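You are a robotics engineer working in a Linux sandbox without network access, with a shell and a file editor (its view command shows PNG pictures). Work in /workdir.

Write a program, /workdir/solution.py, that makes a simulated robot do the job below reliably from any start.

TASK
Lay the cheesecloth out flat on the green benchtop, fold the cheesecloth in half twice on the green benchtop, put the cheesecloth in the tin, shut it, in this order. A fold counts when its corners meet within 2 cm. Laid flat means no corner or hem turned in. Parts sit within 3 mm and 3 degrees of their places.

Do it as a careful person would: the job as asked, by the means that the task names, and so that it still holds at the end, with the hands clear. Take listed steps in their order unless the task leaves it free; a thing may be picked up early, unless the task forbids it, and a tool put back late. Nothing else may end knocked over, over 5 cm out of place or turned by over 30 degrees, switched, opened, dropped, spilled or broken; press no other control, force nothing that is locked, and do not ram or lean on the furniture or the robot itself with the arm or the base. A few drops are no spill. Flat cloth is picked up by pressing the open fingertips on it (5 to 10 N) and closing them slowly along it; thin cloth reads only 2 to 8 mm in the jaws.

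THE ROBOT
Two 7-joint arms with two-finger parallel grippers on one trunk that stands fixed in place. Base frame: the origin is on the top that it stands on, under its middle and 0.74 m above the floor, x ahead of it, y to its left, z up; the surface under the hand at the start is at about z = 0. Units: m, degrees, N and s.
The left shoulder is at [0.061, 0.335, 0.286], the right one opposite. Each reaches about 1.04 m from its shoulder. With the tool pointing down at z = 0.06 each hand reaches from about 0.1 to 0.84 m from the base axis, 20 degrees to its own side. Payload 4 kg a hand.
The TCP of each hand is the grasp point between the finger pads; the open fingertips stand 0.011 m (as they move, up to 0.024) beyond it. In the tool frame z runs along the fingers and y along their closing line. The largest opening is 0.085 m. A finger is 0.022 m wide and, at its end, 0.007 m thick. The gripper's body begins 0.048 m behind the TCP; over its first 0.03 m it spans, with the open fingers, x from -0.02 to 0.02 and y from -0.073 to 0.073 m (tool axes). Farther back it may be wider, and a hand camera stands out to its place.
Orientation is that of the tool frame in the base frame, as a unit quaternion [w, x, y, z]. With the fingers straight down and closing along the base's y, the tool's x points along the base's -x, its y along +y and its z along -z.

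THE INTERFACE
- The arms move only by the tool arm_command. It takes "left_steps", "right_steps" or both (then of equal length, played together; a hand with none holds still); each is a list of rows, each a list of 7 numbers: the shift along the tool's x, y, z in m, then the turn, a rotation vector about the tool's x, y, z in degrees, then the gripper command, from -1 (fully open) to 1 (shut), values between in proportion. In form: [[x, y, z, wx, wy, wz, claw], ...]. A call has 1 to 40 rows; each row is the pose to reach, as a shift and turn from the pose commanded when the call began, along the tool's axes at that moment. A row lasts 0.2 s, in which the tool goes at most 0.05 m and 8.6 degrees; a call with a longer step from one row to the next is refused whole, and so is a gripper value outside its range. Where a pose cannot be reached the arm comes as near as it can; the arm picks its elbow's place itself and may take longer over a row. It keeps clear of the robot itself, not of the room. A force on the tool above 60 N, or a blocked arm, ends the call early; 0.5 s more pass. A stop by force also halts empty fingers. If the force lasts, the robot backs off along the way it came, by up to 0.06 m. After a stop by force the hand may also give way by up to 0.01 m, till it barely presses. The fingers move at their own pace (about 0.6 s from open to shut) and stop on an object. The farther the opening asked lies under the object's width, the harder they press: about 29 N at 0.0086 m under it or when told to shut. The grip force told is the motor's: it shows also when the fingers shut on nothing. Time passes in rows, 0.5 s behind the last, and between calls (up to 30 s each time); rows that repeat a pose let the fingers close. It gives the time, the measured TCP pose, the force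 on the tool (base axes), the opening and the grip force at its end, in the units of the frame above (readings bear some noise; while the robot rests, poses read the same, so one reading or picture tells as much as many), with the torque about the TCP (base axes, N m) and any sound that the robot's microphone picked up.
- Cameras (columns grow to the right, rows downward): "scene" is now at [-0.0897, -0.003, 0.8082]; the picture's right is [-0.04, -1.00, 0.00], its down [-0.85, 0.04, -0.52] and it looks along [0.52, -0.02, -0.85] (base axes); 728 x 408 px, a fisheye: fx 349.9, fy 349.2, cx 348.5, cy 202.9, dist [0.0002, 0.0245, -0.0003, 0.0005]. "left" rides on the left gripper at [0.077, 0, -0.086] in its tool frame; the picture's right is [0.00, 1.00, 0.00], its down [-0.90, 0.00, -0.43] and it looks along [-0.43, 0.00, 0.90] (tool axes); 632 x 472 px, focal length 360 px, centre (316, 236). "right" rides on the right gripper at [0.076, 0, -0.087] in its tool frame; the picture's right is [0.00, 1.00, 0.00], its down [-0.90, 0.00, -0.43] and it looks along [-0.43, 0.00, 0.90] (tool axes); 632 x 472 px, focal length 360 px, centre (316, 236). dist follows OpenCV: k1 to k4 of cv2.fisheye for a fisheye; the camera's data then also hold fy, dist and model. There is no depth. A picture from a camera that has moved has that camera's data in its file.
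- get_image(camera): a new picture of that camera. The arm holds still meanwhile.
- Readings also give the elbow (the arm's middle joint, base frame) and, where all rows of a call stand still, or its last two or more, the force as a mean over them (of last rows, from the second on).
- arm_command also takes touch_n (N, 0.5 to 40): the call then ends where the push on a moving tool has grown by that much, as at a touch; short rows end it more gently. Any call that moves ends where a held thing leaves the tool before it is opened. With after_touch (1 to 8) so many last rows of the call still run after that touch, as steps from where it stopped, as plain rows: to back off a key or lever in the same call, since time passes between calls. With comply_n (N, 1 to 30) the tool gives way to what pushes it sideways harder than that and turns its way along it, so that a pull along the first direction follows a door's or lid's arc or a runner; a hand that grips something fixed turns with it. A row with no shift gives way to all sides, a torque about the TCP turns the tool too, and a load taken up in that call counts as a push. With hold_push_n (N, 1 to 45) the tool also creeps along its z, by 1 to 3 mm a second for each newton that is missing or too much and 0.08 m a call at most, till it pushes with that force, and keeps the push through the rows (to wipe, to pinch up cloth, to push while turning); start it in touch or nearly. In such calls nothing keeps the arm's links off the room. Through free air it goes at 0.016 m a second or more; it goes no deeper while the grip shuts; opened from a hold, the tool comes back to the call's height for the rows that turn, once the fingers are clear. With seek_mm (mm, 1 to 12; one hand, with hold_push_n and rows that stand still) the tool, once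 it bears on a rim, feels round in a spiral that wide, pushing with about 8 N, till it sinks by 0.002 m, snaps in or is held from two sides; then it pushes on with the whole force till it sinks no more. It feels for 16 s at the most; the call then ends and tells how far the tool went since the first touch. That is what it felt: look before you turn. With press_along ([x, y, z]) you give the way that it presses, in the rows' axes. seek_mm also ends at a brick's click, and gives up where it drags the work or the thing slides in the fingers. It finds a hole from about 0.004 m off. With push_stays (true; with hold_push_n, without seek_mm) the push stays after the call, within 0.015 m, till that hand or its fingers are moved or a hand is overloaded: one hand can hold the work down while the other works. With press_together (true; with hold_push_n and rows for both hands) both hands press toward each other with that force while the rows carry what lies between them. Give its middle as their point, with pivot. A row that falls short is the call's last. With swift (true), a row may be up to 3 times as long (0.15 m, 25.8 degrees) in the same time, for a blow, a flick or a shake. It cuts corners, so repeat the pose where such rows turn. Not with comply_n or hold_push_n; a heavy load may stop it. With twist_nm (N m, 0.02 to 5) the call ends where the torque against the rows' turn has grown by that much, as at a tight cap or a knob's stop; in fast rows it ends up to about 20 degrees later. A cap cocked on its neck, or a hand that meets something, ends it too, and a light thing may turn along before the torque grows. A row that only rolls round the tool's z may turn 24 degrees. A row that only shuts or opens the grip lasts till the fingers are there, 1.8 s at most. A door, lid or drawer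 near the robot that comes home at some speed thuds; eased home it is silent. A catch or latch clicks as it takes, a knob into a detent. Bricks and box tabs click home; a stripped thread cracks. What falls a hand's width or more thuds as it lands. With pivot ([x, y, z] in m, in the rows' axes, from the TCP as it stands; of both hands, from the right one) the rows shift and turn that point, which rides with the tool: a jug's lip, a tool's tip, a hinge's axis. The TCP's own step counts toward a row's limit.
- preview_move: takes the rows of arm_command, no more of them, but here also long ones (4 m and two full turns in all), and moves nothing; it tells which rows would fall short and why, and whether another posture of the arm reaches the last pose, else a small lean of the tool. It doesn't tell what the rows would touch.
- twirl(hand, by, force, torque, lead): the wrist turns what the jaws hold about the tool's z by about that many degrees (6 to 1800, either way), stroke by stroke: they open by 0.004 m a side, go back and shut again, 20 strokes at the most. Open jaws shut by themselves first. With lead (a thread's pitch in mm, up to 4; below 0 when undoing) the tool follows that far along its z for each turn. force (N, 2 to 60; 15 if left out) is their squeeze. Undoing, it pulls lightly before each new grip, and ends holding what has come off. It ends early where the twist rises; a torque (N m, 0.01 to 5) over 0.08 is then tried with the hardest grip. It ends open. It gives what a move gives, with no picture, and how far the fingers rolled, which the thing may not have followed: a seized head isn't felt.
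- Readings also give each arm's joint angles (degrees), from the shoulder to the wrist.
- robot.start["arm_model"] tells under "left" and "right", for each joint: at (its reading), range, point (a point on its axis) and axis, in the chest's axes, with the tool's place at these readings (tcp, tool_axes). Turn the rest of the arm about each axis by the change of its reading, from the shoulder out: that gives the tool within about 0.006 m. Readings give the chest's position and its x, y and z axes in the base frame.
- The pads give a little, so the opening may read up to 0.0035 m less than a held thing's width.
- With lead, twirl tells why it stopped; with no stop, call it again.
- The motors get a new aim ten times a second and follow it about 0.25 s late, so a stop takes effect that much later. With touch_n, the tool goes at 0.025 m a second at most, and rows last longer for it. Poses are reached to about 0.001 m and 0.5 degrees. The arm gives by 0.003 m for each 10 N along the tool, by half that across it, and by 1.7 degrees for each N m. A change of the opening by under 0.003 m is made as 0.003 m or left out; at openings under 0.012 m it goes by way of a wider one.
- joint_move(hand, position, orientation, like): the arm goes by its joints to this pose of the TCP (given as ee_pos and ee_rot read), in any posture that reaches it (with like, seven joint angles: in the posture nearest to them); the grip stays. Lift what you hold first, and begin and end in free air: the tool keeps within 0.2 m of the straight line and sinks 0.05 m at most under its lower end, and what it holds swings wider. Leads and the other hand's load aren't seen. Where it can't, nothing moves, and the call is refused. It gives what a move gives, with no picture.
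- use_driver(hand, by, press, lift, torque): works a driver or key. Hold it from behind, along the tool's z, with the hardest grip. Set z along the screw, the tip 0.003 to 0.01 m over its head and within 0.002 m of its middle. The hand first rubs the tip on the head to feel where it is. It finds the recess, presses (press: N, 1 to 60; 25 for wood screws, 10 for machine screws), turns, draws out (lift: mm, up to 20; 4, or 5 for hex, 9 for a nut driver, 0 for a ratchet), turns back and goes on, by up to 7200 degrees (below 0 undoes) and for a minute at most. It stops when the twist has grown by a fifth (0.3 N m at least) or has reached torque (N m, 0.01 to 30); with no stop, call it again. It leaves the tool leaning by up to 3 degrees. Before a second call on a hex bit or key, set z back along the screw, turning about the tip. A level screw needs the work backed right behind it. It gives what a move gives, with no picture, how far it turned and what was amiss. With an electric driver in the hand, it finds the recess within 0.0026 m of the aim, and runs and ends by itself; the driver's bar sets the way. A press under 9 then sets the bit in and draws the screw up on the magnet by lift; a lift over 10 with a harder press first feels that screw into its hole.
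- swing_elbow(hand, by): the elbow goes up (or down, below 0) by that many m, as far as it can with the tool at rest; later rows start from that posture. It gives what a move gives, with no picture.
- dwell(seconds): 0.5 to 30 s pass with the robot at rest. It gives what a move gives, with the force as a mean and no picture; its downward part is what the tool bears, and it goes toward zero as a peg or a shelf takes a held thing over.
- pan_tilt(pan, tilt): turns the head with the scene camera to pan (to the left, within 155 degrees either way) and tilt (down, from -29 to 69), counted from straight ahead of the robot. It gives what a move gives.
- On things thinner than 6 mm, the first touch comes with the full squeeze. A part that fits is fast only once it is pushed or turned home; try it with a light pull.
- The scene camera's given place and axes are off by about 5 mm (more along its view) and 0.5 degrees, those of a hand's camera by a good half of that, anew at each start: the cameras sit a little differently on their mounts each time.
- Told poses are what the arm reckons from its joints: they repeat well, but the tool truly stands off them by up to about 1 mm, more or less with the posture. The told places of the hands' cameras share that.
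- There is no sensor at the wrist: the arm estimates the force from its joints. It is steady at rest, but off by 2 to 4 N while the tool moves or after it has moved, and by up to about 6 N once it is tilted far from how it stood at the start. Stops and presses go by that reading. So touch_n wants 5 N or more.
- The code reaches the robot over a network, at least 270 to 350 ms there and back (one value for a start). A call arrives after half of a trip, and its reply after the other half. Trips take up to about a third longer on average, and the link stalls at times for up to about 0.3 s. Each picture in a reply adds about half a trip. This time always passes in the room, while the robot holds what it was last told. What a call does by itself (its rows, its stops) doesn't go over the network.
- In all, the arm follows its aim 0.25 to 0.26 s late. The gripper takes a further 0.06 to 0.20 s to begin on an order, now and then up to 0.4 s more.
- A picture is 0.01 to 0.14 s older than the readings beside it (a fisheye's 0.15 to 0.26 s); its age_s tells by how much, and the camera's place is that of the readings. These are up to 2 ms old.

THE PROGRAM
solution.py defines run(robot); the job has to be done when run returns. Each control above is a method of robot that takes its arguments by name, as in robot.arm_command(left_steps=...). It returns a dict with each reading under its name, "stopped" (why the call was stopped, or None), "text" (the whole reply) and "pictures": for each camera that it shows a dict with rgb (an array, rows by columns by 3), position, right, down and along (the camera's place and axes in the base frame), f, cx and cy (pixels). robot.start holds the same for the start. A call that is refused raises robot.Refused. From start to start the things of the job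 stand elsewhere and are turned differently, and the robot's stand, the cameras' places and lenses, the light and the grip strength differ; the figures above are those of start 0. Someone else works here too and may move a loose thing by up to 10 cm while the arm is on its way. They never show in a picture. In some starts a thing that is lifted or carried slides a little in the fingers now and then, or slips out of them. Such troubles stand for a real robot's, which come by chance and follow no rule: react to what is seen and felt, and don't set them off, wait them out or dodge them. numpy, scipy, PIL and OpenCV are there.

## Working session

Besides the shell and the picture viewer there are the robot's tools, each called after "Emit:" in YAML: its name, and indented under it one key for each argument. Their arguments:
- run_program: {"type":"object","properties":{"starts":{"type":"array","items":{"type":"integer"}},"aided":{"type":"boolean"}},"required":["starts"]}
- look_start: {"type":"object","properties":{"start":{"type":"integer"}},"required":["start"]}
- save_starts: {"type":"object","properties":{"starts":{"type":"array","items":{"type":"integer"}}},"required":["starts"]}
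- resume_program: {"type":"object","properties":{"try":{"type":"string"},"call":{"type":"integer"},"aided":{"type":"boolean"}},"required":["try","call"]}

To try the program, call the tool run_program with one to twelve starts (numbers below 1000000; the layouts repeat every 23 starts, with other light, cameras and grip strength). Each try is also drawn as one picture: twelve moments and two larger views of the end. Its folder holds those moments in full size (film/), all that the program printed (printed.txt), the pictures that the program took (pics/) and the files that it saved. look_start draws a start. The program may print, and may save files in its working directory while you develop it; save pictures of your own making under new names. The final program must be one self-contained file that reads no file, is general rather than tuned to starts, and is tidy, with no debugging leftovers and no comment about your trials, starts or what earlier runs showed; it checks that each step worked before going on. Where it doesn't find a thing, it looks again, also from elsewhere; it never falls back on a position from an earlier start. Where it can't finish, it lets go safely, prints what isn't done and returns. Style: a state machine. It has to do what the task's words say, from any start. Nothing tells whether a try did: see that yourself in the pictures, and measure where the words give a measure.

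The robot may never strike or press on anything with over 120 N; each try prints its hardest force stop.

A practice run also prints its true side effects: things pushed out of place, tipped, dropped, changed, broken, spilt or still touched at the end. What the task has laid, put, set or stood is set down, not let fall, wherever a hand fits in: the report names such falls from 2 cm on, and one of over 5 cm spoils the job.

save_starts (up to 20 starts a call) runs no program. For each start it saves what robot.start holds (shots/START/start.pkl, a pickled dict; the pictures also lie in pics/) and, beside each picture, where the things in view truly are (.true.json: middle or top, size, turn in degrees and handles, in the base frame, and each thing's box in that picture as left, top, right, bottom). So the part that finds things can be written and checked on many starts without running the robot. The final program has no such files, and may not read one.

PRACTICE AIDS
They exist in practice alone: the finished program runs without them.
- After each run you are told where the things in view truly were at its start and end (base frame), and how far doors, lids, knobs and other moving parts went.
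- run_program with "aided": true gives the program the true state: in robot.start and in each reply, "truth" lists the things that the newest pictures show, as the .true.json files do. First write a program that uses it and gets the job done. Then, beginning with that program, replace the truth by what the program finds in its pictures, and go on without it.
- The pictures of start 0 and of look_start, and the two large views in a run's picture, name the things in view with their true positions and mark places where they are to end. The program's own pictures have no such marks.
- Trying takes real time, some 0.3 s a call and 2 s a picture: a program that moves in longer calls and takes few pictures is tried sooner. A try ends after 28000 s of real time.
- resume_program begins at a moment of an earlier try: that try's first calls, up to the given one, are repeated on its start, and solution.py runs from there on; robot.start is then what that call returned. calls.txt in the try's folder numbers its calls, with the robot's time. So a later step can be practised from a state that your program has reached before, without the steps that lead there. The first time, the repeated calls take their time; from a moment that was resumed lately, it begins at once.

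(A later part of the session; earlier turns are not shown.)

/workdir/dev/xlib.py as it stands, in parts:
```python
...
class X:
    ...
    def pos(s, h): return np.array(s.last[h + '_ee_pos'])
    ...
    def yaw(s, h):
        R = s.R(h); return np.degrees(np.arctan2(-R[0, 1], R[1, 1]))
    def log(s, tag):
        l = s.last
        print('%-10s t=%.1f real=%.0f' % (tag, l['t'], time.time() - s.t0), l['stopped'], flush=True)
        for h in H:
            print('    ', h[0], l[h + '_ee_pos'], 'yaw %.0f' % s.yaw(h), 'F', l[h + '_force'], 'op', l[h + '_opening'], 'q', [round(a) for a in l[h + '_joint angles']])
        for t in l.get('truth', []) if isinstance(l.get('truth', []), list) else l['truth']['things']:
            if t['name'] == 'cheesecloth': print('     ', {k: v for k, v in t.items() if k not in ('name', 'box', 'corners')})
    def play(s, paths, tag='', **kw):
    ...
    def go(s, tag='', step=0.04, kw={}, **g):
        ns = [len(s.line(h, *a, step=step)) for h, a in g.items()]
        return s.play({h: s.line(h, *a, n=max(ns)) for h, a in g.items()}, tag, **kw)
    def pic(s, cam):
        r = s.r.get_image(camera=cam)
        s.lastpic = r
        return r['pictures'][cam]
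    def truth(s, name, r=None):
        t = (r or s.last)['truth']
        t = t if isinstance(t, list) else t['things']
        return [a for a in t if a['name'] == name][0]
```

View /tmp/m.png

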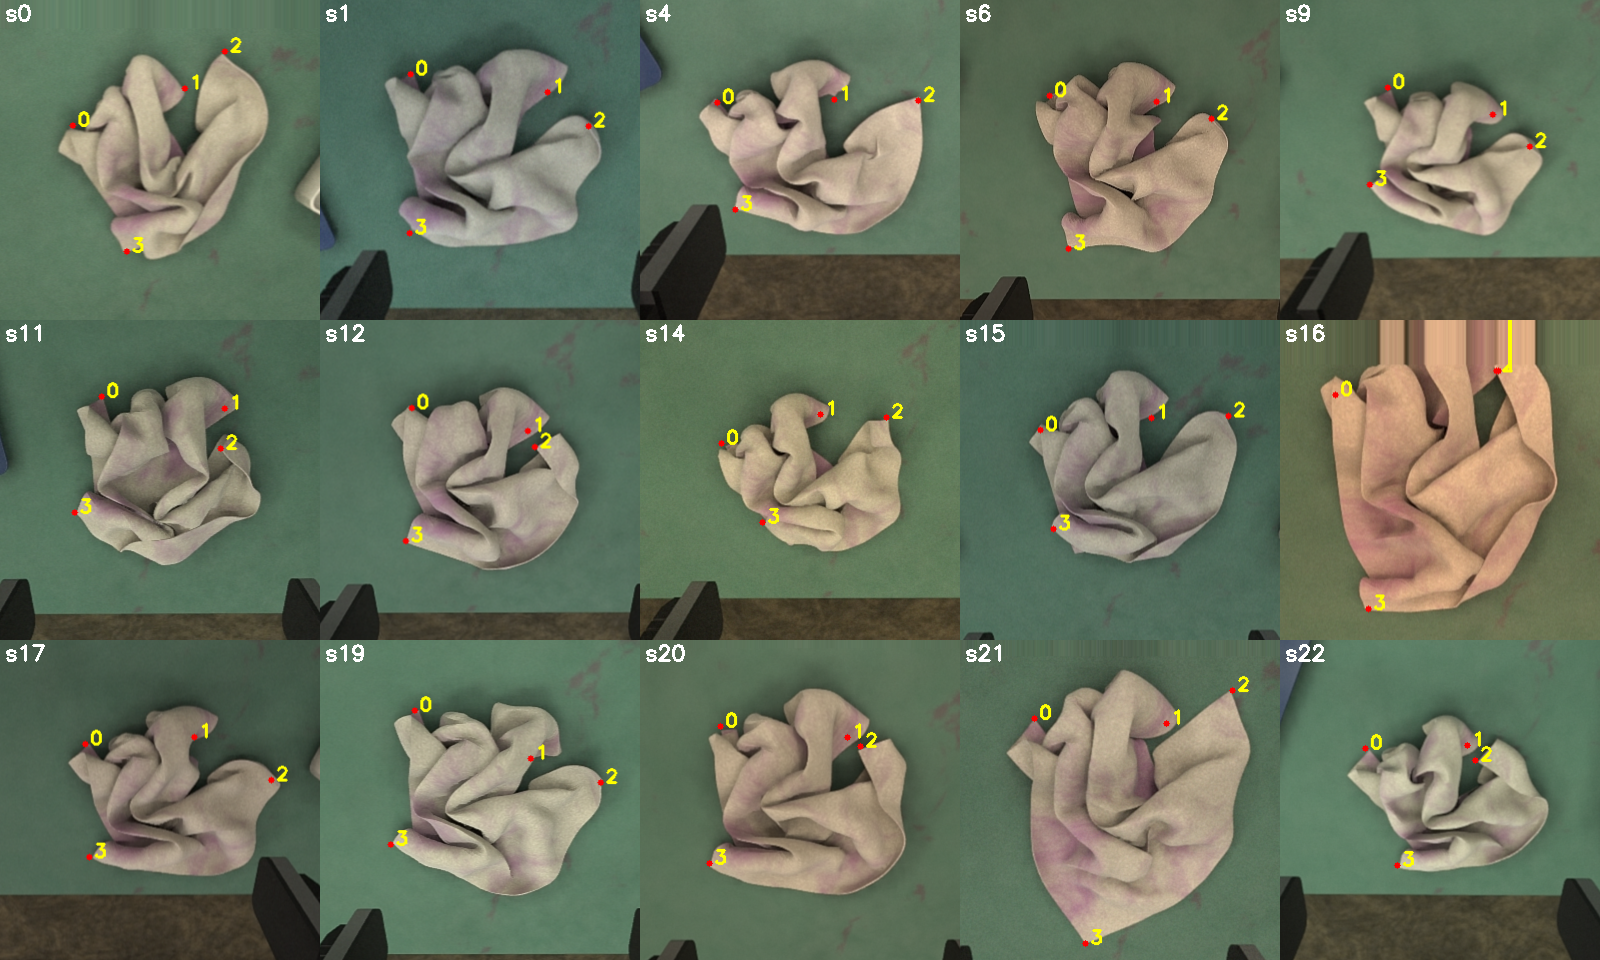

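```bash
cd /workdir/dev && cat >> xlib.py <<'EOF'
def tip(w): return float(np.interp(w, [0, 0.025, 0.04, 0.05, 0.06, 0.07, 0.085], [0.024, 0.0238, 0.0225, 0.021, 0.019, 0.0165, 0.011]))
def wrap(a): return (a + 180) % 360 - 180
def pinch(x, g, w0=0.04, push=7, zs=0.07, n=8):
    x.go('', **{h: ((*p, zs + tip(w0)), dy, w0) for h, (p, dy) in g.items()})
    x.go('', step=0.02, **{h: ((*p, 0.008 + tip(w0)), 0, w0) for h, (p, dy) in g.items()})
    for h in g:
        P, R = x.pos(h), x.R(h)
        x.play({h: [(P, R, w0)] * 6}, 'press', hold_push_n=push)
        P, R = x.pos(h), x.R(h)
        x.play({h: [(P, R, w0 * (1 - k / n)) for k in range(1, n + 1)] + [(P, R, 0)] * 2}, 'pinch', hold_push_n=push)
EOF
cat > e2.py <<'EOF'
def run(robot):
    x = X(robot)
    c = np.array(x.truth('cheesecloth')['own_corners']); m = np.array(x.truth('cheesecloth')['centre'])
    def inset(k):
        d = m[:2] - c[k, :2]; return c[k, :2] + 0.02 * d / np.linalg.norm(d)
    pinch(x, {'right': (inset(3), -120)})
    x.go('lift', right=((0.45, -0.17, 0.08), 0))
    x.pic('right'); x.pic('scene')
    c = np.array(x.truth('cheesecloth', x.lastpic)['own_corners']); m = np.array(x.truth('cheesecloth', x.lastpic)['centre'])
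    print(c)
    x.go('l', left=((0.4, 0.15, 0.2), -200))
    pinch(x, {'left': (inset(2), 0)})
    x.go('lift', left=((0.45, 0.08, 0.1), 0))
    x.pic('left'); x.pic('scene')
    x.go('up', left=((0.45, 0.08, 0.42), 0), right=((0.45, -0.17, 0.42), 0))
    x.pic('scene'); print(x.truth('cheesecloth', x.lastpic))
    for k in range(5):
        x.go('spread', left=((0.45, 0.09 + 0.01 * k, 0.42), 0), right=((0.45, -0.18 - 0.0 * k, 0.42), 0))
        x.pic('scene'); print(x.truth('cheesecloth', x.lastpic))
EOF
cat xlib.py e2.py > ../solution.py
```

```text
(no output)
```

Emit:
run_program:
  starts: [20]
  aided: true

```text
start 20: the program ran to its end; ended at 49 s after 27 calls; force stops 0; side effects: strain cloth is still touched; picture: runs/004_start20/film.png
truly, at the start (base frame, m): cheesecloth middle [0.378, -0.06, 0.019], its own corners [[0.314, -0.133, 0.001], [0.323, -0.014, 0.001], [0.33, -0.003, 0.013], [0.453, -0.162, 0.001]], 26% lying open; green benchtop top [0.28, -0.05, 0.0], turned -90.0 degrees; cloth tin top [0.365, 0.315, 0.004], turned -86.0 degrees; tin middle [0.365, 0.315, 0.023], turned -86.0 degrees; blue tin lid middle [0.378, -0.471, 0.022], turned 28.0 degrees
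truly, at the end (base frame, m): cheesecloth middle [0.449, 0.026, 0.34], its own corners [[0.414, -0.049, 0.144], [0.451, 0.155, 0.304], [0.511, 0.135, 0.326], [0.45, -0.181, 0.387]], 17% lying open; green benchtop top [0.28, -0.05, 0.0], turned -90.0 degrees; cloth tin top [0.365, 0.315, 0.004], turned -86.0 degrees; tin middle [0.365, 0.315, 0.023], turned -86.0 degrees; blue tin lid middle [0.378, -0.471, 0.022], turned 28.0 degrees
 0.386]], 'lies_open': 0.2}
{'name': 'cheesecloth', 'centre': [0.449, 0.007, 0.346], 'corners': [[0.506, 0.137, 0.342], [0.378, 0.12, 0.339], [0.447, -0.186, 0.398], [0.451, -0.183, 0.386]], 'top_z': 0.422, 'own_corners': [[0.41, -0.069, 0.154], [0.429, 0.143, 0.332], [0.506, 0.137, 0.342], [0.451, -0.183, 0.386]], 'lies_open': 0.2}
spread     t=45.5 real=113 None
     l [0.4494, 0.1077, 0.4203] yaw 159 F [1.7, -6.3, -0.9] op 0.0028 q [38, 19, 14, 63, -5, 99, -5]
     r [0.45, -0.1782, 0.42] yaw -120 F [-0.2, 5.4, -1.8] op 0.0028 q [36, 15, 22, 69, -5, 97, 44]
      {'centre': [0.445, 0.016, 0.345], 'top_z': 0.422, 'own_corners': [[0.387, -0.047, 0.153], [0.428, 0.154, 0.333], [0.507, 0.141, 0.339], [0.451, -0.182, 0.386]], 'lies_open': 0.21}
{'name': 'cheesecloth', 'centre': [0.446, 0.015, 0.345], 'corners': [[0.508, 0.14, 0.34], [0.373, 0.119, 0.341], [0.446, -0.185, 0.397], [0.45, -0.182, 0.386]], 'top_z': 0.422, 'own_corners': [[0.406, -0.048, 0.145], [0.422, 0.144, 0.33], [0.508, 0.14, 0.34], [0.45, -0.182, 0.386]], 'lies_open': 0.2}
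spread     t=47.1 real=118 None
     l [0.4494, 0.1186, 0.4203] yaw 159 F [0.1, -8.9, -2.2] op 0.0032 q [37, 18, 14, 64, -4, 98, -4]
     r [0.4494, -0.178, 0.4195] yaw -119 F [-0.2, 9.4, -2.3] op 0.0028 q [36, 15, 21, 70, -6, 97, 45]
      {'centre': [0.444, 0.022, 0.345], 'top_z': 0.422, 'own_corners': [[0.408, -0.044, 0.147], [0.422, 0.156, 0.326], [0.501, 0.144, 0.326], [0.45, -0.181, 0.386]], 'lies_open': 0.19}
{'name': 'cheesecloth', 'centre': [0.445, 0.022, 0.345], 'corners': [[0.5, 0.143, 0.324], [0.38, 0.136, 0.337], [0.446, -0.185, 0.398], [0.45, -0.182, 0.386]], 'top_z': 0.422, 'own_corners': [[0.416, -0.044, 0.146], [0.418, 0.151, 0.325], [0.5, 0.143, 0.324], [0.45, -0.182, 0.386]], 'lies_open': 0.18}
spread     t=48.8 real=124 None
     l [0.4491, 0.1275, 0.4209] yaw 159 F [0.7, -14.2, -1.0] op 0.0037 q [36, 17, 14, 65, -4, 98, -2]
     r [0.45, -0.1783, 0.4209] yaw -119 F [-0.4, 13.1, -2.2] op 0.0023 q [36, 15, 21, 69, -6, 97, 45]
      {'centre': [0.45, 0.027, 0.341], 'top_z': 0.422, 'own_corners': [[0.42, -0.05, 0.143], [0.461, 0.16, 0.31], [0.517, 0.133, 0.338], [0.45, -0.181, 0.387]], 'lies_open': 0.16}
{'name': 'cheesecloth', 'centre': [0.45, 0.026, 0.34], 'corners': [[0.45, -0.181, 0.387], [0.511, 0.135, 0.326], [0.387, 0.148, 0.307], [0.447, -0.184, 0.399]], 'top_z': 0.421, 'own_corners': [[0.431, -0.051, 0.141], [0.453, 0.154, 0.305], [0.511, 0.135, 0.326], [0.45, -0.181, 0.387]], 'lies_open': 0.16}
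```

```bash
cd /workdir; cat $(ls -d runs/*/ | tail -1)printed.txt | cut -c1-250; ls $(ls -d runs/*/ | tail -1)pics
```

```text
press      t=7.5 real=11 None
     l [0.4581, 0.3996, 0.3406] yaw -0 F [-0.1, -0.6, -0.2] op 0.0851 q [37, 20, 66, 87, -18, 85, -150]
     r [0.4421, -0.1452, 0.0236] yaw -120 F [-1.9, -0.9, 7.1] op 0.0407 q [36, 40, 15, 111, -20, 30, 52]
      {'centre': [0.378, -0.061, 0.019], 'top_z': 0.061, 'own_corners': [[0.314, -0.133, 0.001], [0.323, -0.014, 0.001], [0.33, -0.003, 0.013], [0.455, -0.162, 0.001]], 'lies_open': 0.26}
pinch      t=12.1 real=23 None
     l [0.4581, 0.3996, 0.3406] yaw -0 F [-0.2, -0.6, -0.2] op 0.0851 q [37, 20, 66, 87, -18, 85, -150]
     r [0.4417, -0.1454, 0.0262] yaw -120 F [-1.2, -1.3, 6.6] op 0.0028 q [36, 40, 15, 112, -19, 30, 52]
      {'centre': [0.381, -0.065, 0.019], 'top_z': 0.06, 'own_corners': [[0.312, -0.126, 0.001], [0.323, -0.014, 0.001], [0.338, -0.003, 0.009], [0.445, -0.155, 0.0]], 'lies_open': 0.26}
lift       t=13.4 real=29 None
     l [0.4581, 0.3995, 0.3405] yaw -0 F [-0.1, -0.6, -0.1] op 0.0851 q [37, 20, 66, 87, -18, 85, -150]
     r [0.4495, -0.1713, 0.0755] yaw -120 F [1.0, -1.2, -1.4] op 0.0028 q [34, 34, 17, 110, -16, 39, 53]
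      {'centre': [0.382, -0.075, 0.024], 'top_z': 0.082, 'own_corners': [[0.311, -0.126, 0.001], [0.323, -0.014, 0.001], [0.353, -0.002, 0.018], [0.45, -0.175, 0.041]], 'lies_open': 0.26}
[[ 0.311 -0.126  0.001]
 [ 0.323 -0.014  0.001]
 [ 0.354 -0.002  0.019]
 [ 0.45  -0.174  0.041]]
l          t=20.3 real=45 None
     l [0.4, 0.1503, 0.1998] yaw 160 F [1.2, -0.6, -2.4] op 0.0851 q [40, 18, 16, 107, -6, 56, -2]
     r [0.4493, -0.1709, 0.075] yaw -120 F [0.8, -0.9, -1.4] op 0.0028 q [34, 34, 17, 110, -16, 39, 53]
      {'centre': [0.382, -0.075, 0.024], 'top_z': 0.082, 'own_corners': [[0.311, -0.126, 0.001], [0.323, -0.014, 0.001], [0.355, -0.002, 0.021], [0.45, -0.174, 0.041]], 'lies_open': 0.26}
press      t=26.1 real=59 None
     l [0.3614, -0.02, 0.0252] yaw 160 F [0.1, 0.3, 6.3] op 0.04 q [56, 43, 10, 104, -13, 34, -18]
     r [0.4493, -0.1709, 0.075] yaw -120 F [0.9, -1.0, -1.3] op 0.0028 q [34, 34, 17, 110, -16, 39, 53]
      {'centre': [0.383, -0.074, 0.021], 'top_z': 0.082, 'own_corners': [[0.308, -0.122, 0.001], [0.325, -0.015, 0.001], [0.354, -0.002, 0.001], [0.45, -0.174, 0.041]], 'lies_open': 0.26}
pinch      t=35.2 real=81 None
     l [0.3618, -0.0209, 0.0271] yaw 160 F [0.2, -1.7, 7.5] op 0.0048 q [56, 43, 10, 104, -13, 35, -18]
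     r [0.4493, -0.1709, 0.075] yaw -120 F [0.9, -0.9, -1.3] op 0.0028 q [34, 34, 17, 110, -16, 39, 53]
      {'centre': [0.383, -0.07, 0.02], 'top_z': 0.082, 'own_corners': [[0.302, -0.112, 0.001], [0.333, -0.005, 0.001], [0.351, -0.013, 0.001], [0.45, -0.174, 0.041]], 'lies_open': 0.25}
lift       t=36.9 real=87 None
     l [0.4492, 0.0809, 0.0959] yaw 160 F [1.9, -1.4, -1.3] op 0.0023 q [40, 36, 11, 100, -9, 46, -4]
     r [0.4494, -0.1708, 0.075] yaw -120 F [1.0, -0.9, -1.3] op 0.0028 q [34, 34, 17, 110, -16, 39, 53]
      {'centre': [0.432, 0.0, 0.039], 'top_z': 0.098, 'own_corners': [[0.317, -0.021, 0.001], [0.426, 0.119, 0.009], [0.49, 0.137, 0.028], [0.45, -0.174, 0.041]], 'lies_open': 0.27}
up         t=40.7 real=98 None
     l [0.4489, 0.0805, 0.4197] yaw 160 F [2.1, -3.2, -3.3] op 0.0023 q [40, 21, 12, 60, -4, 99, -9]
     r [0.4491, -0.1699, 0.4214] yaw -120 F [-1.3, 0.2, -1.6] op 0.0028 q [37, 15, 21, 68, -6, 97, 43]
      {'centre': [0.446, -0.003, 0.342], 'top_z': 0.427, 'own_corners': [[0.4, -0.082, 0.152], [0.421, 0.123, 0.332], [0.49, 0.13, 0.34], [0.45, -0.173, 0.387]], 'lies_open': 0.2}
{'name': 'cheesecloth', 'centre': [0.446, -0.003, 0.342], 'corners': [[0.472, -0.158, 0.39], [0.491, 0.129, 0.341], [0.371, 0.095, 0.343], [0.446, -0.176, 0.398]], 'top_z': 0.426, 'own_corners': [[0.398, -0.083, 0.152], [0.419, 0.121, 0.331], [0.491,
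spread     t=42.2 real=103 None
     l [0.4503, 0.0891, 0.42] yaw 160 F [2.0, -2.2, -2.7] op 0.0023 q [39, 20, 12, 61, -4, 99, -8]
     r [0.4502, -0.1793, 0.4189] yaw -120 F [-0.5, 1.4, -1.9] op 0.0028 q [36, 15, 22, 70, -5, 97, 44]
      {'centre': [0.45, 0.001, 0.344], 'top_z': 0.422, 'own_corners': [[0.411, -0.074, 0.152], [0.429, 0.137, 0.334], [0.504, 0.129, 0.342], [0.451, -0.183, 0.385]], 'lies_open': 0.19}
{'name': 'cheesecloth', 'centre': [0.448, 0.001, 0.344], 'corners': [[0.505, 0.129, 0.347], [0.376, 0.108, 0.34], [0.446, -0.186, 0.397], [0.451, -0.183, 0.385]], 'top_z': 0.422, 'own_corners': [[0.404, -0.077, 0.153], [0.426, 0.132, 0.331], [0.505, 
spread     t=43.9 real=108 None
     l [0.4499, 0.0997, 0.4197] yaw 160 F [0.8, -3.5, -0.3] op 0.0023 q [39, 20, 14, 62, -5, 99, -6]
     r [0.4502, -0.1793, 0.4201] yaw -120 F [-0.6, 3.7, -1.7] op 0.0028 q [36, 15, 22, 69, -5, 97, 44]
      {'centre': [0.45, 0.008, 0.346], 'top_z': 0.422, 'own_corners': [[0.414, -0.068, 0.154], [0.429, 0.144, 0.332], [0.506, 0.137, 0.342], [0.451, -0.183, 0.386]], 'lies_open': 0.2}
{'name': 'cheesecloth', 'centre': [0.449, 0.007, 0.346], 'corners': [[0.506, 0.137, 0.342], [0.378, 0.12, 0.339], [0.447, -0.186, 0.398], [0.451, -0.183, 0.386]], 'top_z': 0.422, 'own_corners': [[0.41, -0.069, 0.154], [0.429, 0.143, 0.332], [0.506, 0
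spread     t=45.5 real=113 None
     l [0.4494, 0.1077, 0.4203] yaw 159 F [1.7, -6.3, -0.9] op 0.0028 q [38, 19, 14, 63, -5, 99, -5]
     r [0.45, -0.1782, 0.42] yaw -120 F [-0.2, 5.4, -1.8] op 0.0028 q [36, 15, 22, 69, -5, 97, 44]
      {'centre': [0.445, 0.016, 0.345], 'top_z': 0.422, 'own_corners': [[0.387, -0.047, 0.153], [0.428, 0.154, 0.333], [0.507, 0.141, 0.339], [0.451, -0.182, 0.386]], 'lies_open': 0.21}
{'name': 'cheesecloth', 'centre': [0.446, 0.015, 0.345], 'corners': [[0.508, 0.14, 0.34], [0.373, 0.119, 0.341], [0.446, -0.185, 0.397], [0.45, -0.182, 0.386]], 'top_z': 0.422, 'own_corners': [[0.406, -0.048, 0.145], [0.422, 0.144, 0.33], [0.508, 0.1
spread     t=47.1 real=118 None
     l [0.4494, 0.1186, 0.4203] yaw 159 F [0.1, -8.9, -2.2] op 0.0032 q [37, 18, 14, 64, -4, 98, -4]
     r [0.4494, -0.178, 0.4195] yaw -119 F [-0.2, 9.4, -2.3] op 0.0028 q [36, 15, 21, 70, -6, 97, 45]
      {'centre': [0.444, 0.022, 0.345], 'top_z': 0.422, 'own_corners': [[0.408, -0.044, 0.147], [0.422, 0.156, 0.326], [0.501, 0.144, 0.326], [0.45, -0.181, 0.386]], 'lies_open': 0.19}
{'name': 'cheesecloth', 'centre': [0.445, 0.022, 0.345], 'corners': [[0.5, 0.143, 0.324], [0.38, 0.136, 0.337], [0.446, -0.185, 0.398], [0.45, -0.182, 0.386]], 'top_z': 0.422, 'own_corners': [[0.416, -0.044, 0.146], [0.418, 0.151, 0.325], [0.5, 0.143
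spread     t=48.8 real=124 None
     l [0.4491, 0.1275, 0.4209] yaw 159 F [0.7, -14.2, -1.0] op 0.0037 q [36, 17, 14, 65, -4, 98, -2]
     r [0.45, -0.1783, 0.4209] yaw -119 F [-0.4, 13.1, -2.2] op 0.0023 q [36, 15, 21, 69, -6, 97, 45]
      {'centre': [0.45, 0.027, 0.341], 'top_z': 0.422, 'own_corners': [[0.42, -0.05, 0.143], [0.461, 0.16, 0.31], [0.517, 0.133, 0.338], [0.45, -0.181, 0.387]], 'lies_open': 0.16}
{'name': 'cheesecloth', 'centre': [0.45, 0.026, 0.34], 'corners': [[0.45, -0.181, 0.387], [0.511, 0.135, 0.326], [0.387, 0.148, 0.307], [0.447, -0.184, 0.399]], 'top_z': 0.421, 'own_corners': [[0.431, -0.051, 0.141], [0.453, 0.154, 0.305], [0.511, 0.
000_left.json
000_left.png
000_right.json
000_right.png
000_scene.json
000_scene.png
008_right.json
008_right.png
009_scene.json
009_scene.png
019_left.json
019_left.png
020_scene.json
020_scene.png
022_scene.json
022_scene.png
024_scene.json
024_scene.png
026_scene.json
026_scene.png
028_scene.json
028_scene.png
030_scene.json
030_scene.png
032_scene.json
032_scene.png
```

```bash
cd /workdir/dev; cat > mont.py <<'EOF'
import sys, cv2, numpy as np, glob
# mont.py cols width files...
cols=int(sys.argv[1]); W=int(sys.argv[2]); fs=sys.argv[3:]
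ims=[]
for f in fs:
    im=cv2.imread(f); im=cv2.resize(im,(W,int(im.shape[0]*W/im.shape[1])),interpolation=cv2.INTER_AREA)
    cv2.putText(im,'/'.join(f.split('/')[-1:])[:-4],(3,14),0,0.45,(0,255,255),1); ims.append(im)
rows=[]
for r in range(0,len(ims),cols):
    g=ims[r:r+cols]; h=max(i.shape[0] for i in g)
    row=np.zeros((h,W*cols,3),np.uint8)
    for k,i in enumerate(g): row[:i.shape[0],k*W:(k+1)*W]=i
    rows.append(row)
cv2.imwrite('/tmp/m.png',np.vstack(rows))
EOF
cd ../runs/004_start20; python3 ../../dev/mont.py 3 560 pics/008_right.png pics/019_left.png pics/020_scene.png pics/022_scene.png film/0[79]*; python3 -c "
import cv2;print(cv2.imread('film.png').shape)"
```

```text
(1000, 1280, 3)
```

View /tmp/m.png

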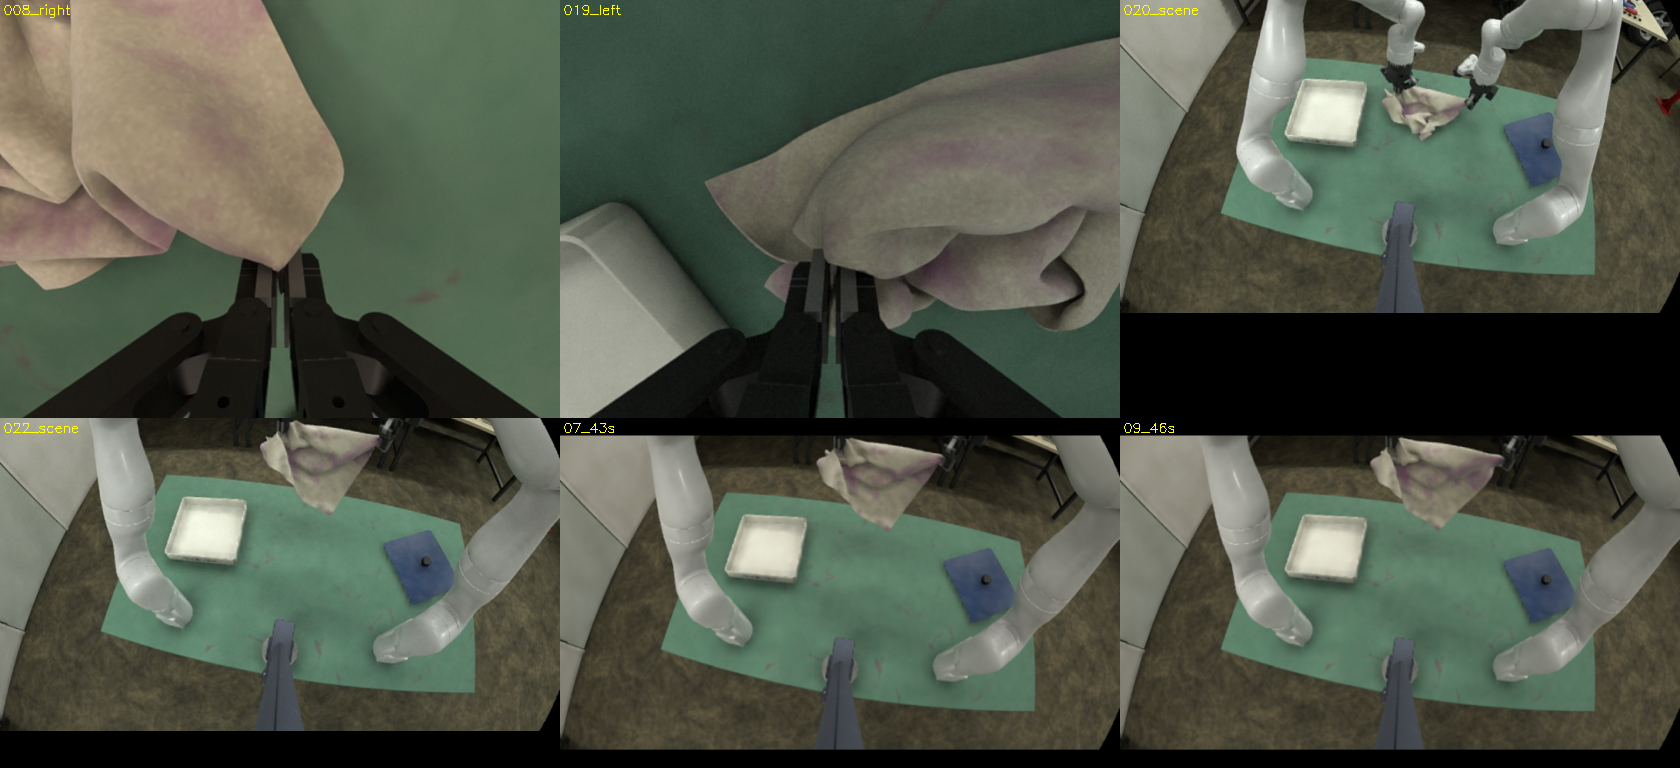

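```bash
cd /workdir/dev && python3 - <<'EOF'
s=open('xlib.py').read()
s=s.replace("""        for h in H:
            print('    ', h[0], l[h + '_ee_pos'], 'yaw %.0f' % s.yaw(h), 'F', l[h + '_force'], 'op', l[h + '_opening'], 'q', [round(a) for a in l[h + '_joint angles']])
""","""        print('    ', *[(h[0], l[h + '_ee_pos'], round(s.yaw(h)), l[h + '_force'], l[h + '_opening'], round(l[h + '_joint angles'][6])) for h in H])
""").replace("if k not in ('name', 'box', 'corners')","if k not in ('name', 'box', 'corners', 'centre')")
open('xlib.py','w').write(s)
EOF
cat > e3.py <<'EOF'
def run(robot):
    x = X(robot)
    c = np.array(x.truth('cheesecloth')['own_corners']); m = np.array(x.truth('cheesecloth')['centre'])
    def inset(k):
        d = m[:2] - c[k, :2]; return c[k, :2] + 0.02 * d / np.linalg.norm(d)
    x.go('', left=((0.4, 0.28, 0.2), -200), right=((*inset(3), 0.15), -160))
    pinch(x, {'right': (inset(3), 0)}, n=5)
    x.go('lift', right=((0.45, -0.19, 0.06), 0))
    x.pic('right')
    c = np.array(x.truth('cheesecloth', x.lastpic)['own_corners']); m = np.array(x.truth('cheesecloth', x.lastpic)['centre'])
    pinch(x, {'left': (inset(2), 0)}, n=5)
    x.go('lift', left=((0.45, 0.06, 0.1), 0))
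    x.pic('left')
    x.go('up', left=((0.52, 0.06, 0.40), 0), right=((0.52, -0.19, 0.40), 0))
    for k in range(8):
        x.go('spread', left=((0.52, 0.075 + 0.015 * k, 0.40), 0), right=((0.52, -0.19, 0.40), 0))
        if x.last['right_force'][1] - x.last['left_force'][1] > 7: break
    x.pic('scene')
    yl = x.pos('left')[1] - 0.008
    x.go('lay', step=0.025, left=((0.45, yl, 0.31), 0), right=((0.45, -0.19, 0.31), 0))
    x.go('lay', step=0.025, left=((0.24, yl, 0.04), 0), right=((0.24, -0.19, 0.04), 0))
    x.go('lay', step=0.01, left=((0.20, yl, 0.03), 0), right=((0.20, -0.19, 0.03), 0))
    x.pic('scene')
    x.go('open', left=((0.20, yl, 0.03), 0, 0.04), right=((0.20, -0.19, 0.03), 0, 0.04))
    x.go('away', step=0.02, left=((0.20, yl, 0.1), 0), right=((0.20, -0.19, 0.1), 0))
    x.go('away', left=((0.42, 0.3, 0.3), 0), right=((0.42, -0.3, 0.3), 0))
    x.pic('scene'); x.pic('right')
    print(x.truth('cheesecloth', x.lastpic))
EOF
cat xlib.py e3.py > ../solution.py
```

```text
(no output)
```

Emit:
run_program:
  starts: [21,4,15,19]
  aided: true

```text
start 21: the program ran to its end; ended at 58 s after 32 calls; force stops 0; side effects: none; picture: runs/005_start21/film.png
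truly, at the start (base frame, m): cheesecloth middle [0.369, -0.016, 0.017], its own corners [[0.299, -0.095, 0.001], [0.303, 0.026, 0.001], [0.276, 0.083, 0.001], [0.544, -0.051, 0.002]], 36% lying open; green benchtop top [0.28, -0.05, 0.0], turned -90.0 degrees; cloth tin top [0.373, 0.347, 0.004], turned 130.0 degrees; tin middle [0.373, 0.347, 0.023], turned 130.0 degrees; blue tin lid middle [0.362, -0.361, 0.022], turned 124.0 degrees
truly, at the end (base frame, m): cheesecloth middle [0.351, -0.062, 0.006], its own corners [[0.488, -0.242, 0.003], [0.486, 0.063, 0.002], [0.34, 0.113, 0.001], [0.222, -0.175, 0.015]], 61% lying open; green benchtop top [0.28, -0.05, 0.0], turned -90.0 degrees; cloth tin top [0.373, 0.347, 0.004], turned 130.0 degrees; tin middle [0.373, 0.347, 0.023], turned 130.0 degrees; blue tin lid middle [0.362, -0.361, 0.022], turned 124.0 degrees
], 0.0025, 176) ('r', [0.519, -0.1903, 0.3946], -64, [-1.0, 1.2, -1.0], 0.0025, 101)
      {'top_z': 0.385, 'own_corners': [[0.54, -0.248, 0.049], [0.481, 0.061, 0.002], [0.492, 0.105, 0.306], [0.525, -0.202, 0.372]], 'lies_open': 0.16}
lay        t=43.2 real=92 None
     ('l', [0.4497, 0.0823, 0.3096], -71, [-2.0, -0.9, 0.0], 0.0025, 170) ('r', [0.4496, -0.1898, 0.3109], -64, [0.1, 0.4, -1.0], 0.0025, 98)
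      {'top_z': 0.301, 'own_corners': [[0.488, -0.238, 0.002], [0.492, 0.058, 0.002], [0.445, 0.098, 0.285], [0.456, -0.201, 0.288]], 'lies_open': 0.18}
lay        t=49.6 real=106 None
     ('l', [0.2788, 0.0839, 0.0891], -71, [-0.3, -0.2, 0.4], 0.0025, 134) ('r', [0.2702, -0.1896, 0.0791], -64, [0.4, 0.1, 0.2], 0.0025, 25)
      {'top_z': 0.079, 'own_corners': [[0.488, -0.242, 0.003], [0.486, 0.063, 0.002], [0.274, 0.099, 0.064], [0.276, -0.201, 0.056]], 'lies_open': 0.6}
lay        t=50.7 real=109 None
     ('l', [0.2778, 0.0839, 0.0885], -71, [2.2, 1.7, 0.2], 0.0025, 133) ('r', [0.2629, -0.1895, 0.0741], -64, [-0.2, 0.1, -0.4], 0.0025, 22)
      {'top_z': 0.079, 'own_corners': [[0.488, -0.242, 0.003], [0.486, 0.063, 0.002], [0.273, 0.099, 0.064], [0.269, -0.201, 0.051]], 'lies_open': 0.61}
open       t=52.7 real=114 None
     ('l', [0.2779, 0.0839, 0.0885], -71, [1.3, 1.5, -0.3], 0.0403, 134) ('r', [0.2421, -0.1895, 0.0604], -64, [0.4, -0.3, -0.9], 0.0403, 13)
      {'top_z': 0.038, 'own_corners': [[0.488, -0.242, 0.003], [0.486, 0.063, 0.002], [0.34, 0.113, 0.001], [0.222, -0.175, 0.015]], 'lies_open': 0.61}
away       t=53.8 real=115 None
     ('l', [0.2763, 0.0838, 0.089], -71, [0.0, 1.4, 2.0], 0.0403, 134) ('r', [0.2316, -0.1896, 0.0697], -64, [0.9, 0.3, -0.8], 0.0403, 13)
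      {'top_z': 0.038, 'own_corners': [[0.488, -0.242, 0.003], [0.486, 0.063, 0.002], [0.34, 0.113, 0.001], [0.222, -0.175, 0.015]], 'lies_open': 0.61}
away       t=56.5 real=117 None
     ('l', [0.4188, 0.2995, 0.3009], -70, [-0.4, -0.7, 0.0], 0.0403, 176) ('r', [0.4199, -0.3002, 0.2996], -64, [-0.7, 0.5, -1.1], 0.0403, 74)
      {'top_z': 0.038, 'own_corners': [[0.488, -0.242, 0.003], [0.486, 0.063, 0.002], [0.34, 0.113, 0.001], [0.222, -0.175, 0.015]], 'lies_open': 0.61}
{'name': 'cheesecloth', 'centre': [0.351, -0.062, 0.006], 'corners': [[0.486, 0.063, 0.002], [0.267, 0.075, 0.014], [0.229, -0.221, 0.006], [0.488, -0.242, 0.003]], 'top_z': 0.038, 'own_corners': [[0.488, -0.242, 0.003], [0.486, 0.063, 0.002], [0.34, 0.113, 0.001], [0.222, -0.175, 0.015]], 'lies_open': 0.61}

start 4: the program ran to its end; ended at 55 s after 30 calls; force stops 0; side effects: none; picture: runs/005_start4/film.png
truly, at the start (base frame, m): cheesecloth middle [0.474, -0.049, 0.021], its own corners [[0.415, -0.137, 0.001], [0.412, -0.01, 0.001], [0.412, 0.079, 0.007], [0.553, -0.136, 0.002]], 29% lying open; green benchtop top [0.28, -0.05, 0.0], turned -90.0 degrees; cloth tin top [0.433, 0.358, 0.004], turned 179.0 degrees; tin middle [0.433, 0.358, 0.023], turned 179.0 degrees; blue tin lid middle [0.324, -0.34, 0.022], turned 112.0 degrees
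truly, at the end (base frame, m): cheesecloth middle [0.34, -0.027, 0.004], its own corners [[0.429, -0.193, 0.001], [0.491, 0.134, 0.002], [0.248, 0.151, 0.003], [0.254, -0.189, 0.006]], 70% lying open; green benchtop top [0.28, -0.05, 0.0], turned -90.0 degrees; cloth tin top [0.433, 0.358, 0.004], turned 179.0 degrees; tin middle [0.433, 0.358, 0.023], turned 179.0 degrees; blue tin lid middle [0.324, -0.34, 0.022], turned 112.0 degrees
 -5.9, 0.0], 0.0025, 4) ('r', [0.5194, -0.1863, 0.3994], -160, [0.4, 7.0, -0.1], 0.0019, 17)
      {'top_z': 0.389, 'own_corners': [[0.479, -0.191, 0.062], [0.547, 0.131, 0.055], [0.519, 0.146, 0.376], [0.532, -0.182, 0.374]], 'lies_open': 0.1}
lay        t=37.7 real=79 None
     ('l', [0.4505, 0.1397, 0.3096], 160, [0.0, -5.7, -0.5], 0.0025, -1) ('r', [0.4504, -0.1919, 0.3101], -160, [1.6, 5.9, 0.1], 0.0019, 13)
      {'top_z': 0.298, 'own_corners': [[0.43, -0.189, 0.001], [0.491, 0.133, 0.002], [0.451, 0.14, 0.285], [0.463, -0.188, 0.285]], 'lies_open': 0.14}
lay        t=45.6 real=95 None
     ('l', [0.2405, 0.1384, 0.0411], 160, [-0.9, -4.1, -0.3], 0.0019, -16) ('r', [0.2414, -0.1902, 0.0406], -160, [-0.4, 5.0, 0.3], 0.0019, -95)
      {'top_z': 0.032, 'own_corners': [[0.429, -0.193, 0.001], [0.491, 0.134, 0.002], [0.241, 0.138, 0.016], [0.254, -0.187, 0.015]], 'lies_open': 0.68}
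lay        t=46.6 real=99 None
     ('l', [0.2331, 0.1381, 0.0391], 160, [-0.5, -4.0, 0.6], 0.0019, -17) ('r', [0.24, -0.1907, 0.0404], -160, [0.4, 5.2, -0.3], 0.0019, -100)
      {'top_z': 0.032, 'own_corners': [[0.429, -0.193, 0.001], [0.491, 0.134, 0.002], [0.234, 0.138, 0.015], [0.252, -0.187, 0.015]], 'lies_open': 0.69}
open       t=48.6 real=104 None
     ('l', [0.2158, 0.1398, 0.0345], 160, [-0.8, -0.2, -0.8], 0.04, -18) ('r', [0.2384, -0.1919, 0.0392], -160, [1.8, 2.1, 0.0], 0.04, -103)
      {'top_z': 0.029, 'own_corners': [[0.429, -0.193, 0.001], [0.491, 0.134, 0.002], [0.248, 0.151, 0.003], [0.255, -0.189, 0.006]], 'lies_open': 0.7}
away       t=51.1 real=106 None
     ('l', [0.1998, 0.138, 0.0995], 160, [-0.9, -0.8, 0.1], 0.04, -26) ('r', [0.201, -0.1895, 0.1009], -160, [0.9, 0.9, -0.5], 0.04, -98)
      {'top_z': 0.029, 'own_corners': [[0.429, -0.193, 0.001], [0.491, 0.134, 0.002], [0.248, 0.151, 0.003], [0.254, -0.189, 0.006]], 'lies_open': 0.7}
away       t=53.8 real=108 None
     ('l', [0.4189, 0.2995, 0.3017], 160, [-0.8, -0.4, 0.4], 0.04, 21) ('r', [0.4188, -0.3015, 0.3], -160, [-0.2, 2.4, -0.8], 0.04, -40)
      {'top_z': 0.029, 'own_corners': [[0.429, -0.193, 0.001], [0.491, 0.134, 0.002], [0.248, 0.151, 0.003], [0.254, -0.189, 0.006]], 'lies_open': 0.7}
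{'name': 'cheesecloth', 'centre': [0.34, -0.027, 0.004], 'corners': [[0.491, 0.134, 0.002], [0.234, 0.152, 0.016], [0.218, -0.196, 0.008], [0.452, -0.204, 0.01]], 'top_z': 0.029, 'own_corners': [[0.429, -0.193, 0.001], [0.491, 0.134, 0.002], [0.248, 0.151, 0.003], [0.254, -0.189, 0.006]], 'lies_open': 0.7}

start 15: the program ran to its end; ended at 55 s after 29 calls; force stops 0; side effects: none; picture: runs/005_start15/film.png
truly, at the start (base frame, m): cheesecloth middle [0.369, 0.006, 0.019], its own corners [[0.321, -0.078, 0.001], [0.309, 0.04, 0.001], [0.307, 0.11, 0.041], [0.429, -0.073, 0.001]], 25% lying open; green benchtop top [0.28, -0.05, 0.0], turned -90.0 degrees; cloth tin top [0.387, 0.358, 0.004], turned 64.0 degrees; tin middle [0.387, 0.358, 0.023], turned 64.0 degrees; blue tin lid middle [0.4, -0.353, 0.022], turned -154.0 degrees
truly, at the end (base frame, m): cheesecloth middle [0.338, -0.045, 0.007], its own corners [[0.473, -0.214, 0.001], [0.442, 0.11, 0.001], [0.249, 0.137, 0.017], [0.257, -0.208, 0.004]], 61% lying open; green benchtop top [0.28, -0.05, 0.0], turned -90.0 degrees; cloth tin top [0.387, 0.358, 0.004], turned 64.0 degrees; tin middle [0.387, 0.358, 0.023], turned 64.0 degrees; blue tin lid middle [0.4, -0.353, 0.022], turned -154.0 degrees
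, 0.0013, -5) ('r', [0.5191, -0.1865, 0.4], -160, [0.9, 7.2, -0.7], 0.004, 14)
      {'top_z': 0.408, 'own_corners': [[0.532, -0.191, 0.113], [0.518, 0.106, 0.078], [0.526, 0.149, 0.369], [0.525, -0.189, 0.362]], 'lies_open': 0.12}
lay        t=38.2 real=85 None
     ('l', [0.4505, 0.1249, 0.3106], 160, [1.3, -5.9, 2.3], 0.0013, -10) ('r', [0.45, -0.192, 0.3105], -160, [0.3, 6.3, -0.2], 0.0036, 11)
      {'top_z': 0.318, 'own_corners': [[0.455, -0.199, 0.023], [0.459, 0.101, 0.001], [0.46, 0.144, 0.284], [0.457, -0.195, 0.272]], 'lies_open': 0.11}
lay        t=45.9 real=102 None
     ('l', [0.2414, 0.1243, 0.0398], 160, [1.5, -5.6, 1.6], 0.0013, -40) ('r', [0.2401, -0.1896, 0.0411], -160, [2.0, 3.8, 0.7], 0.0032, -94)
      {'top_z': 0.048, 'own_corners': [[0.471, -0.211, 0.001], [0.442, 0.11, 0.001], [0.251, 0.145, 0.014], [0.249, -0.193, 0.003]], 'lies_open': 0.56}
lay        t=46.9 real=105 None
     ('l', [0.2338, 0.1241, 0.0379], 160, [1.1, -5.5, 0.9], 0.0013, -41) ('r', [0.2388, -0.1893, 0.0412], -160, [0.2, 4.0, -0.4], 0.0032, -100)
      {'top_z': 0.049, 'own_corners': [[0.472, -0.212, 0.001], [0.442, 0.11, 0.001], [0.244, 0.145, 0.013], [0.248, -0.193, 0.003]], 'lies_open': 0.57}
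open       t=49.1 real=110 None
     ('l', [0.2156, 0.1265, 0.0335], 160, [2.7, -0.5, 0.7], 0.0399, -43) ('r', [0.2374, -0.1913, 0.0405], -160, [-0.5, -0.1, -0.6], 0.0403, -105)
      {'top_z': 0.047, 'own_corners': [[0.473, -0.214, 0.001], [0.442, 0.11, 0.001], [0.247, 0.138, 0.017], [0.251, -0.201, 0.009]], 'lies_open': 0.61}
away       t=51.1 real=114 None
     ('l', [0.2001, 0.1229, 0.1005], 160, [1.4, -0.3, 0.6], 0.0399, -42) ('r', [0.2011, -0.1893, 0.1007], -160, [0.8, 0.2, -0.2], 0.0403, -99)
      {'top_z': 0.037, 'own_corners': [[0.473, -0.214, 0.001], [0.442, 0.11, 0.001], [0.249, 0.137, 0.017], [0.257, -0.208, 0.004]], 'lies_open': 0.61}
away       t=53.9 real=116 None
     ('l', [0.4199, 0.2998, 0.3008], 160, [0.8, -0.7, -1.3], 0.0399, 16) ('r', [0.4184, -0.3027, 0.2983], -160, [0.2, 0.1, 0.4], 0.0403, -40)
      {'top_z': 0.037, 'own_corners': [[0.473, -0.214, 0.001], [0.442, 0.11, 0.001], [0.249, 0.137, 0.017], [0.257, -0.208, 0.004]], 'lies_open': 0.61}
{'name': 'cheesecloth', 'centre': [0.338, -0.045, 0.007], 'corners': [[0.473, -0.214, 0.001], [0.442, 0.11, 0.001], [0.226, 0.135, 0.008], [0.218, -0.199, 0.004]], 'top_z': 0.037, 'own_corners': [[0.473, -0.214, 0.001], [0.442, 0.11, 0.001], [0.249, 0.137, 0.017], [0.257, -0.208, 0.004]], 'lies_open': 0.61}

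start 19: the program ran to its end; ended at 66 s after 31 calls; force stops 0; side effects: none; picture: runs/005_start19/film.png
truly, at the start (base frame, m): cheesecloth middle [0.406, -0.018, 0.02], its own corners [[0.323, -0.079, 0.001], [0.369, 0.035, 0.001], [0.383, 0.098, 0.041], [0.464, -0.122, 0.002]], 27% lying open; green benchtop top [0.28, -0.05, 0.0], turned -90.0 degrees; cloth tin top [0.471, 0.386, 0.004], turned -83.0 degrees; tin middle [0.471, 0.386, 0.023], turned -83.0 degrees; blue tin lid middle [0.35, -0.439, 0.022], turned -59.0 degrees
truly, at the end (base frame, m): cheesecloth middle [0.358, -0.048, 0.006], its own corners [[0.438, -0.21, 0.001], [0.507, 0.106, 0.006], [0.248, 0.133, 0.008], [0.262, -0.211, 0.014]], 70% lying open; green benchtop top [0.28, -0.05, 0.0], turned -90.0 degrees; cloth tin top [0.471, 0.386, 0.004], turned -83.0 degrees; tin middle [0.471, 0.386, 0.023], turned -83.0 degrees; blue tin lid middle [0.35, -0.439, 0.022], turned -59.0 degrees
-6.7, -0.3], 0.0015, 6) ('r', [0.5191, -0.187, 0.4008], -159, [0.6, 7.8, -2.4], 0.003, 16)
      {'top_z': 0.396, 'own_corners': [[0.517, -0.217, 0.106], [0.532, 0.107, 0.042], [0.532, 0.157, 0.387], [0.528, -0.184, 0.376]], 'lies_open': 0.12}
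lay        t=44.7 real=95 None
     ('l', [0.4501, 0.1549, 0.3107], 160, [0.6, -7.1, 0.6], 0.0015, 1) ('r', [0.4512, -0.1919, 0.3095], -159, [0.4, 7.2, -0.7], 0.003, 12)
      {'top_z': 0.305, 'own_corners': [[0.457, -0.209, 0.013], [0.509, 0.105, 0.006], [0.463, 0.151, 0.297], [0.46, -0.189, 0.285]], 'lies_open': 0.16}
lay        t=52.4 real=110 None
     ('l', [0.2424, 0.1545, 0.04], 160, [0.7, -4.8, 0.9], 0.0015, -9) ('r', [0.2399, -0.1904, 0.0409], -160, [1.3, 6.3, -1.5], 0.003, -92)
      {'top_z': 0.04, 'own_corners': [[0.436, -0.206, 0.001], [0.507, 0.106, 0.006], [0.255, 0.15, 0.027], [0.25, -0.187, 0.016]], 'lies_open': 0.67}
lay        t=57.6 real=120 None
     ('l', [0.2329, 0.1543, 0.038], 160, [0.5, -4.8, 0.3], 0.0015, -106) ('r', [0.2394, -0.1905, 0.041], -160, [1.1, 7.4, -1.7], 0.003, -97)
      {'top_z': 0.039, 'own_corners': [[0.436, -0.206, 0.001], [0.507, 0.106, 0.006], [0.245, 0.15, 0.025], [0.249, -0.188, 0.016]], 'lies_open': 0.67}
open       t=59.6 real=125 None
     ('l', [0.2161, 0.1567, 0.0336], 160, [1.0, 0.6, -0.3], 0.0403, -112) ('r', [0.2377, -0.1933, 0.0404], -160, [1.0, 0.9, -1.5], 0.0396, -101)
      {'top_z': 0.039, 'own_corners': [[0.438, -0.21, 0.001], [0.507, 0.106, 0.006], [0.248, 0.133, 0.008], [0.262, -0.211, 0.014]], 'lies_open': 0.7}
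away       t=61.6 real=127 None
     ('l', [0.2082, 0.1538, 0.0668], 160, [0.0, 0.1, -0.6], 0.0403, -104) ('r', [0.2297, -0.191, 0.0562], -160, [0.7, 0.2, -2.4], 0.0396, -110)
      {'top_z': 0.039, 'own_corners': [[0.438, -0.21, 0.001], [0.507, 0.106, 0.006], [0.248, 0.133, 0.008], [0.262, -0.211, 0.014]], 'lies_open': 0.7}
away       t=64.5 real=129 None
     ('l', [0.4189, 0.301, 0.2994], 160, [-0.3, 0.3, -0.4], 0.0403, -34) ('r', [0.4206, -0.3015, 0.2995], -160, [-1.2, 0.7, -1.5], 0.0396, -42)
      {'top_z': 0.039, 'own_corners': [[0.438, -0.21, 0.001], [0.507, 0.106, 0.006], [0.248, 0.133, 0.008], [0.262, -0.211, 0.014]], 'lies_open': 0.7}
{'name': 'cheesecloth', 'centre': [0.358, -0.048, 0.006], 'corners': [[0.507, 0.106, 0.006], [0.22, 0.131, 0.001], [0.24, -0.211, 0.01], [0.463, -0.224, 0.001]], 'top_z': 0.039, 'own_corners': [[0.438, -0.21, 0.001], [0.507, 0.106, 0.006], [0.248, 0.133, 0.008], [0.262, -0.211, 0.014]], 'lies_open': 0.7}
```

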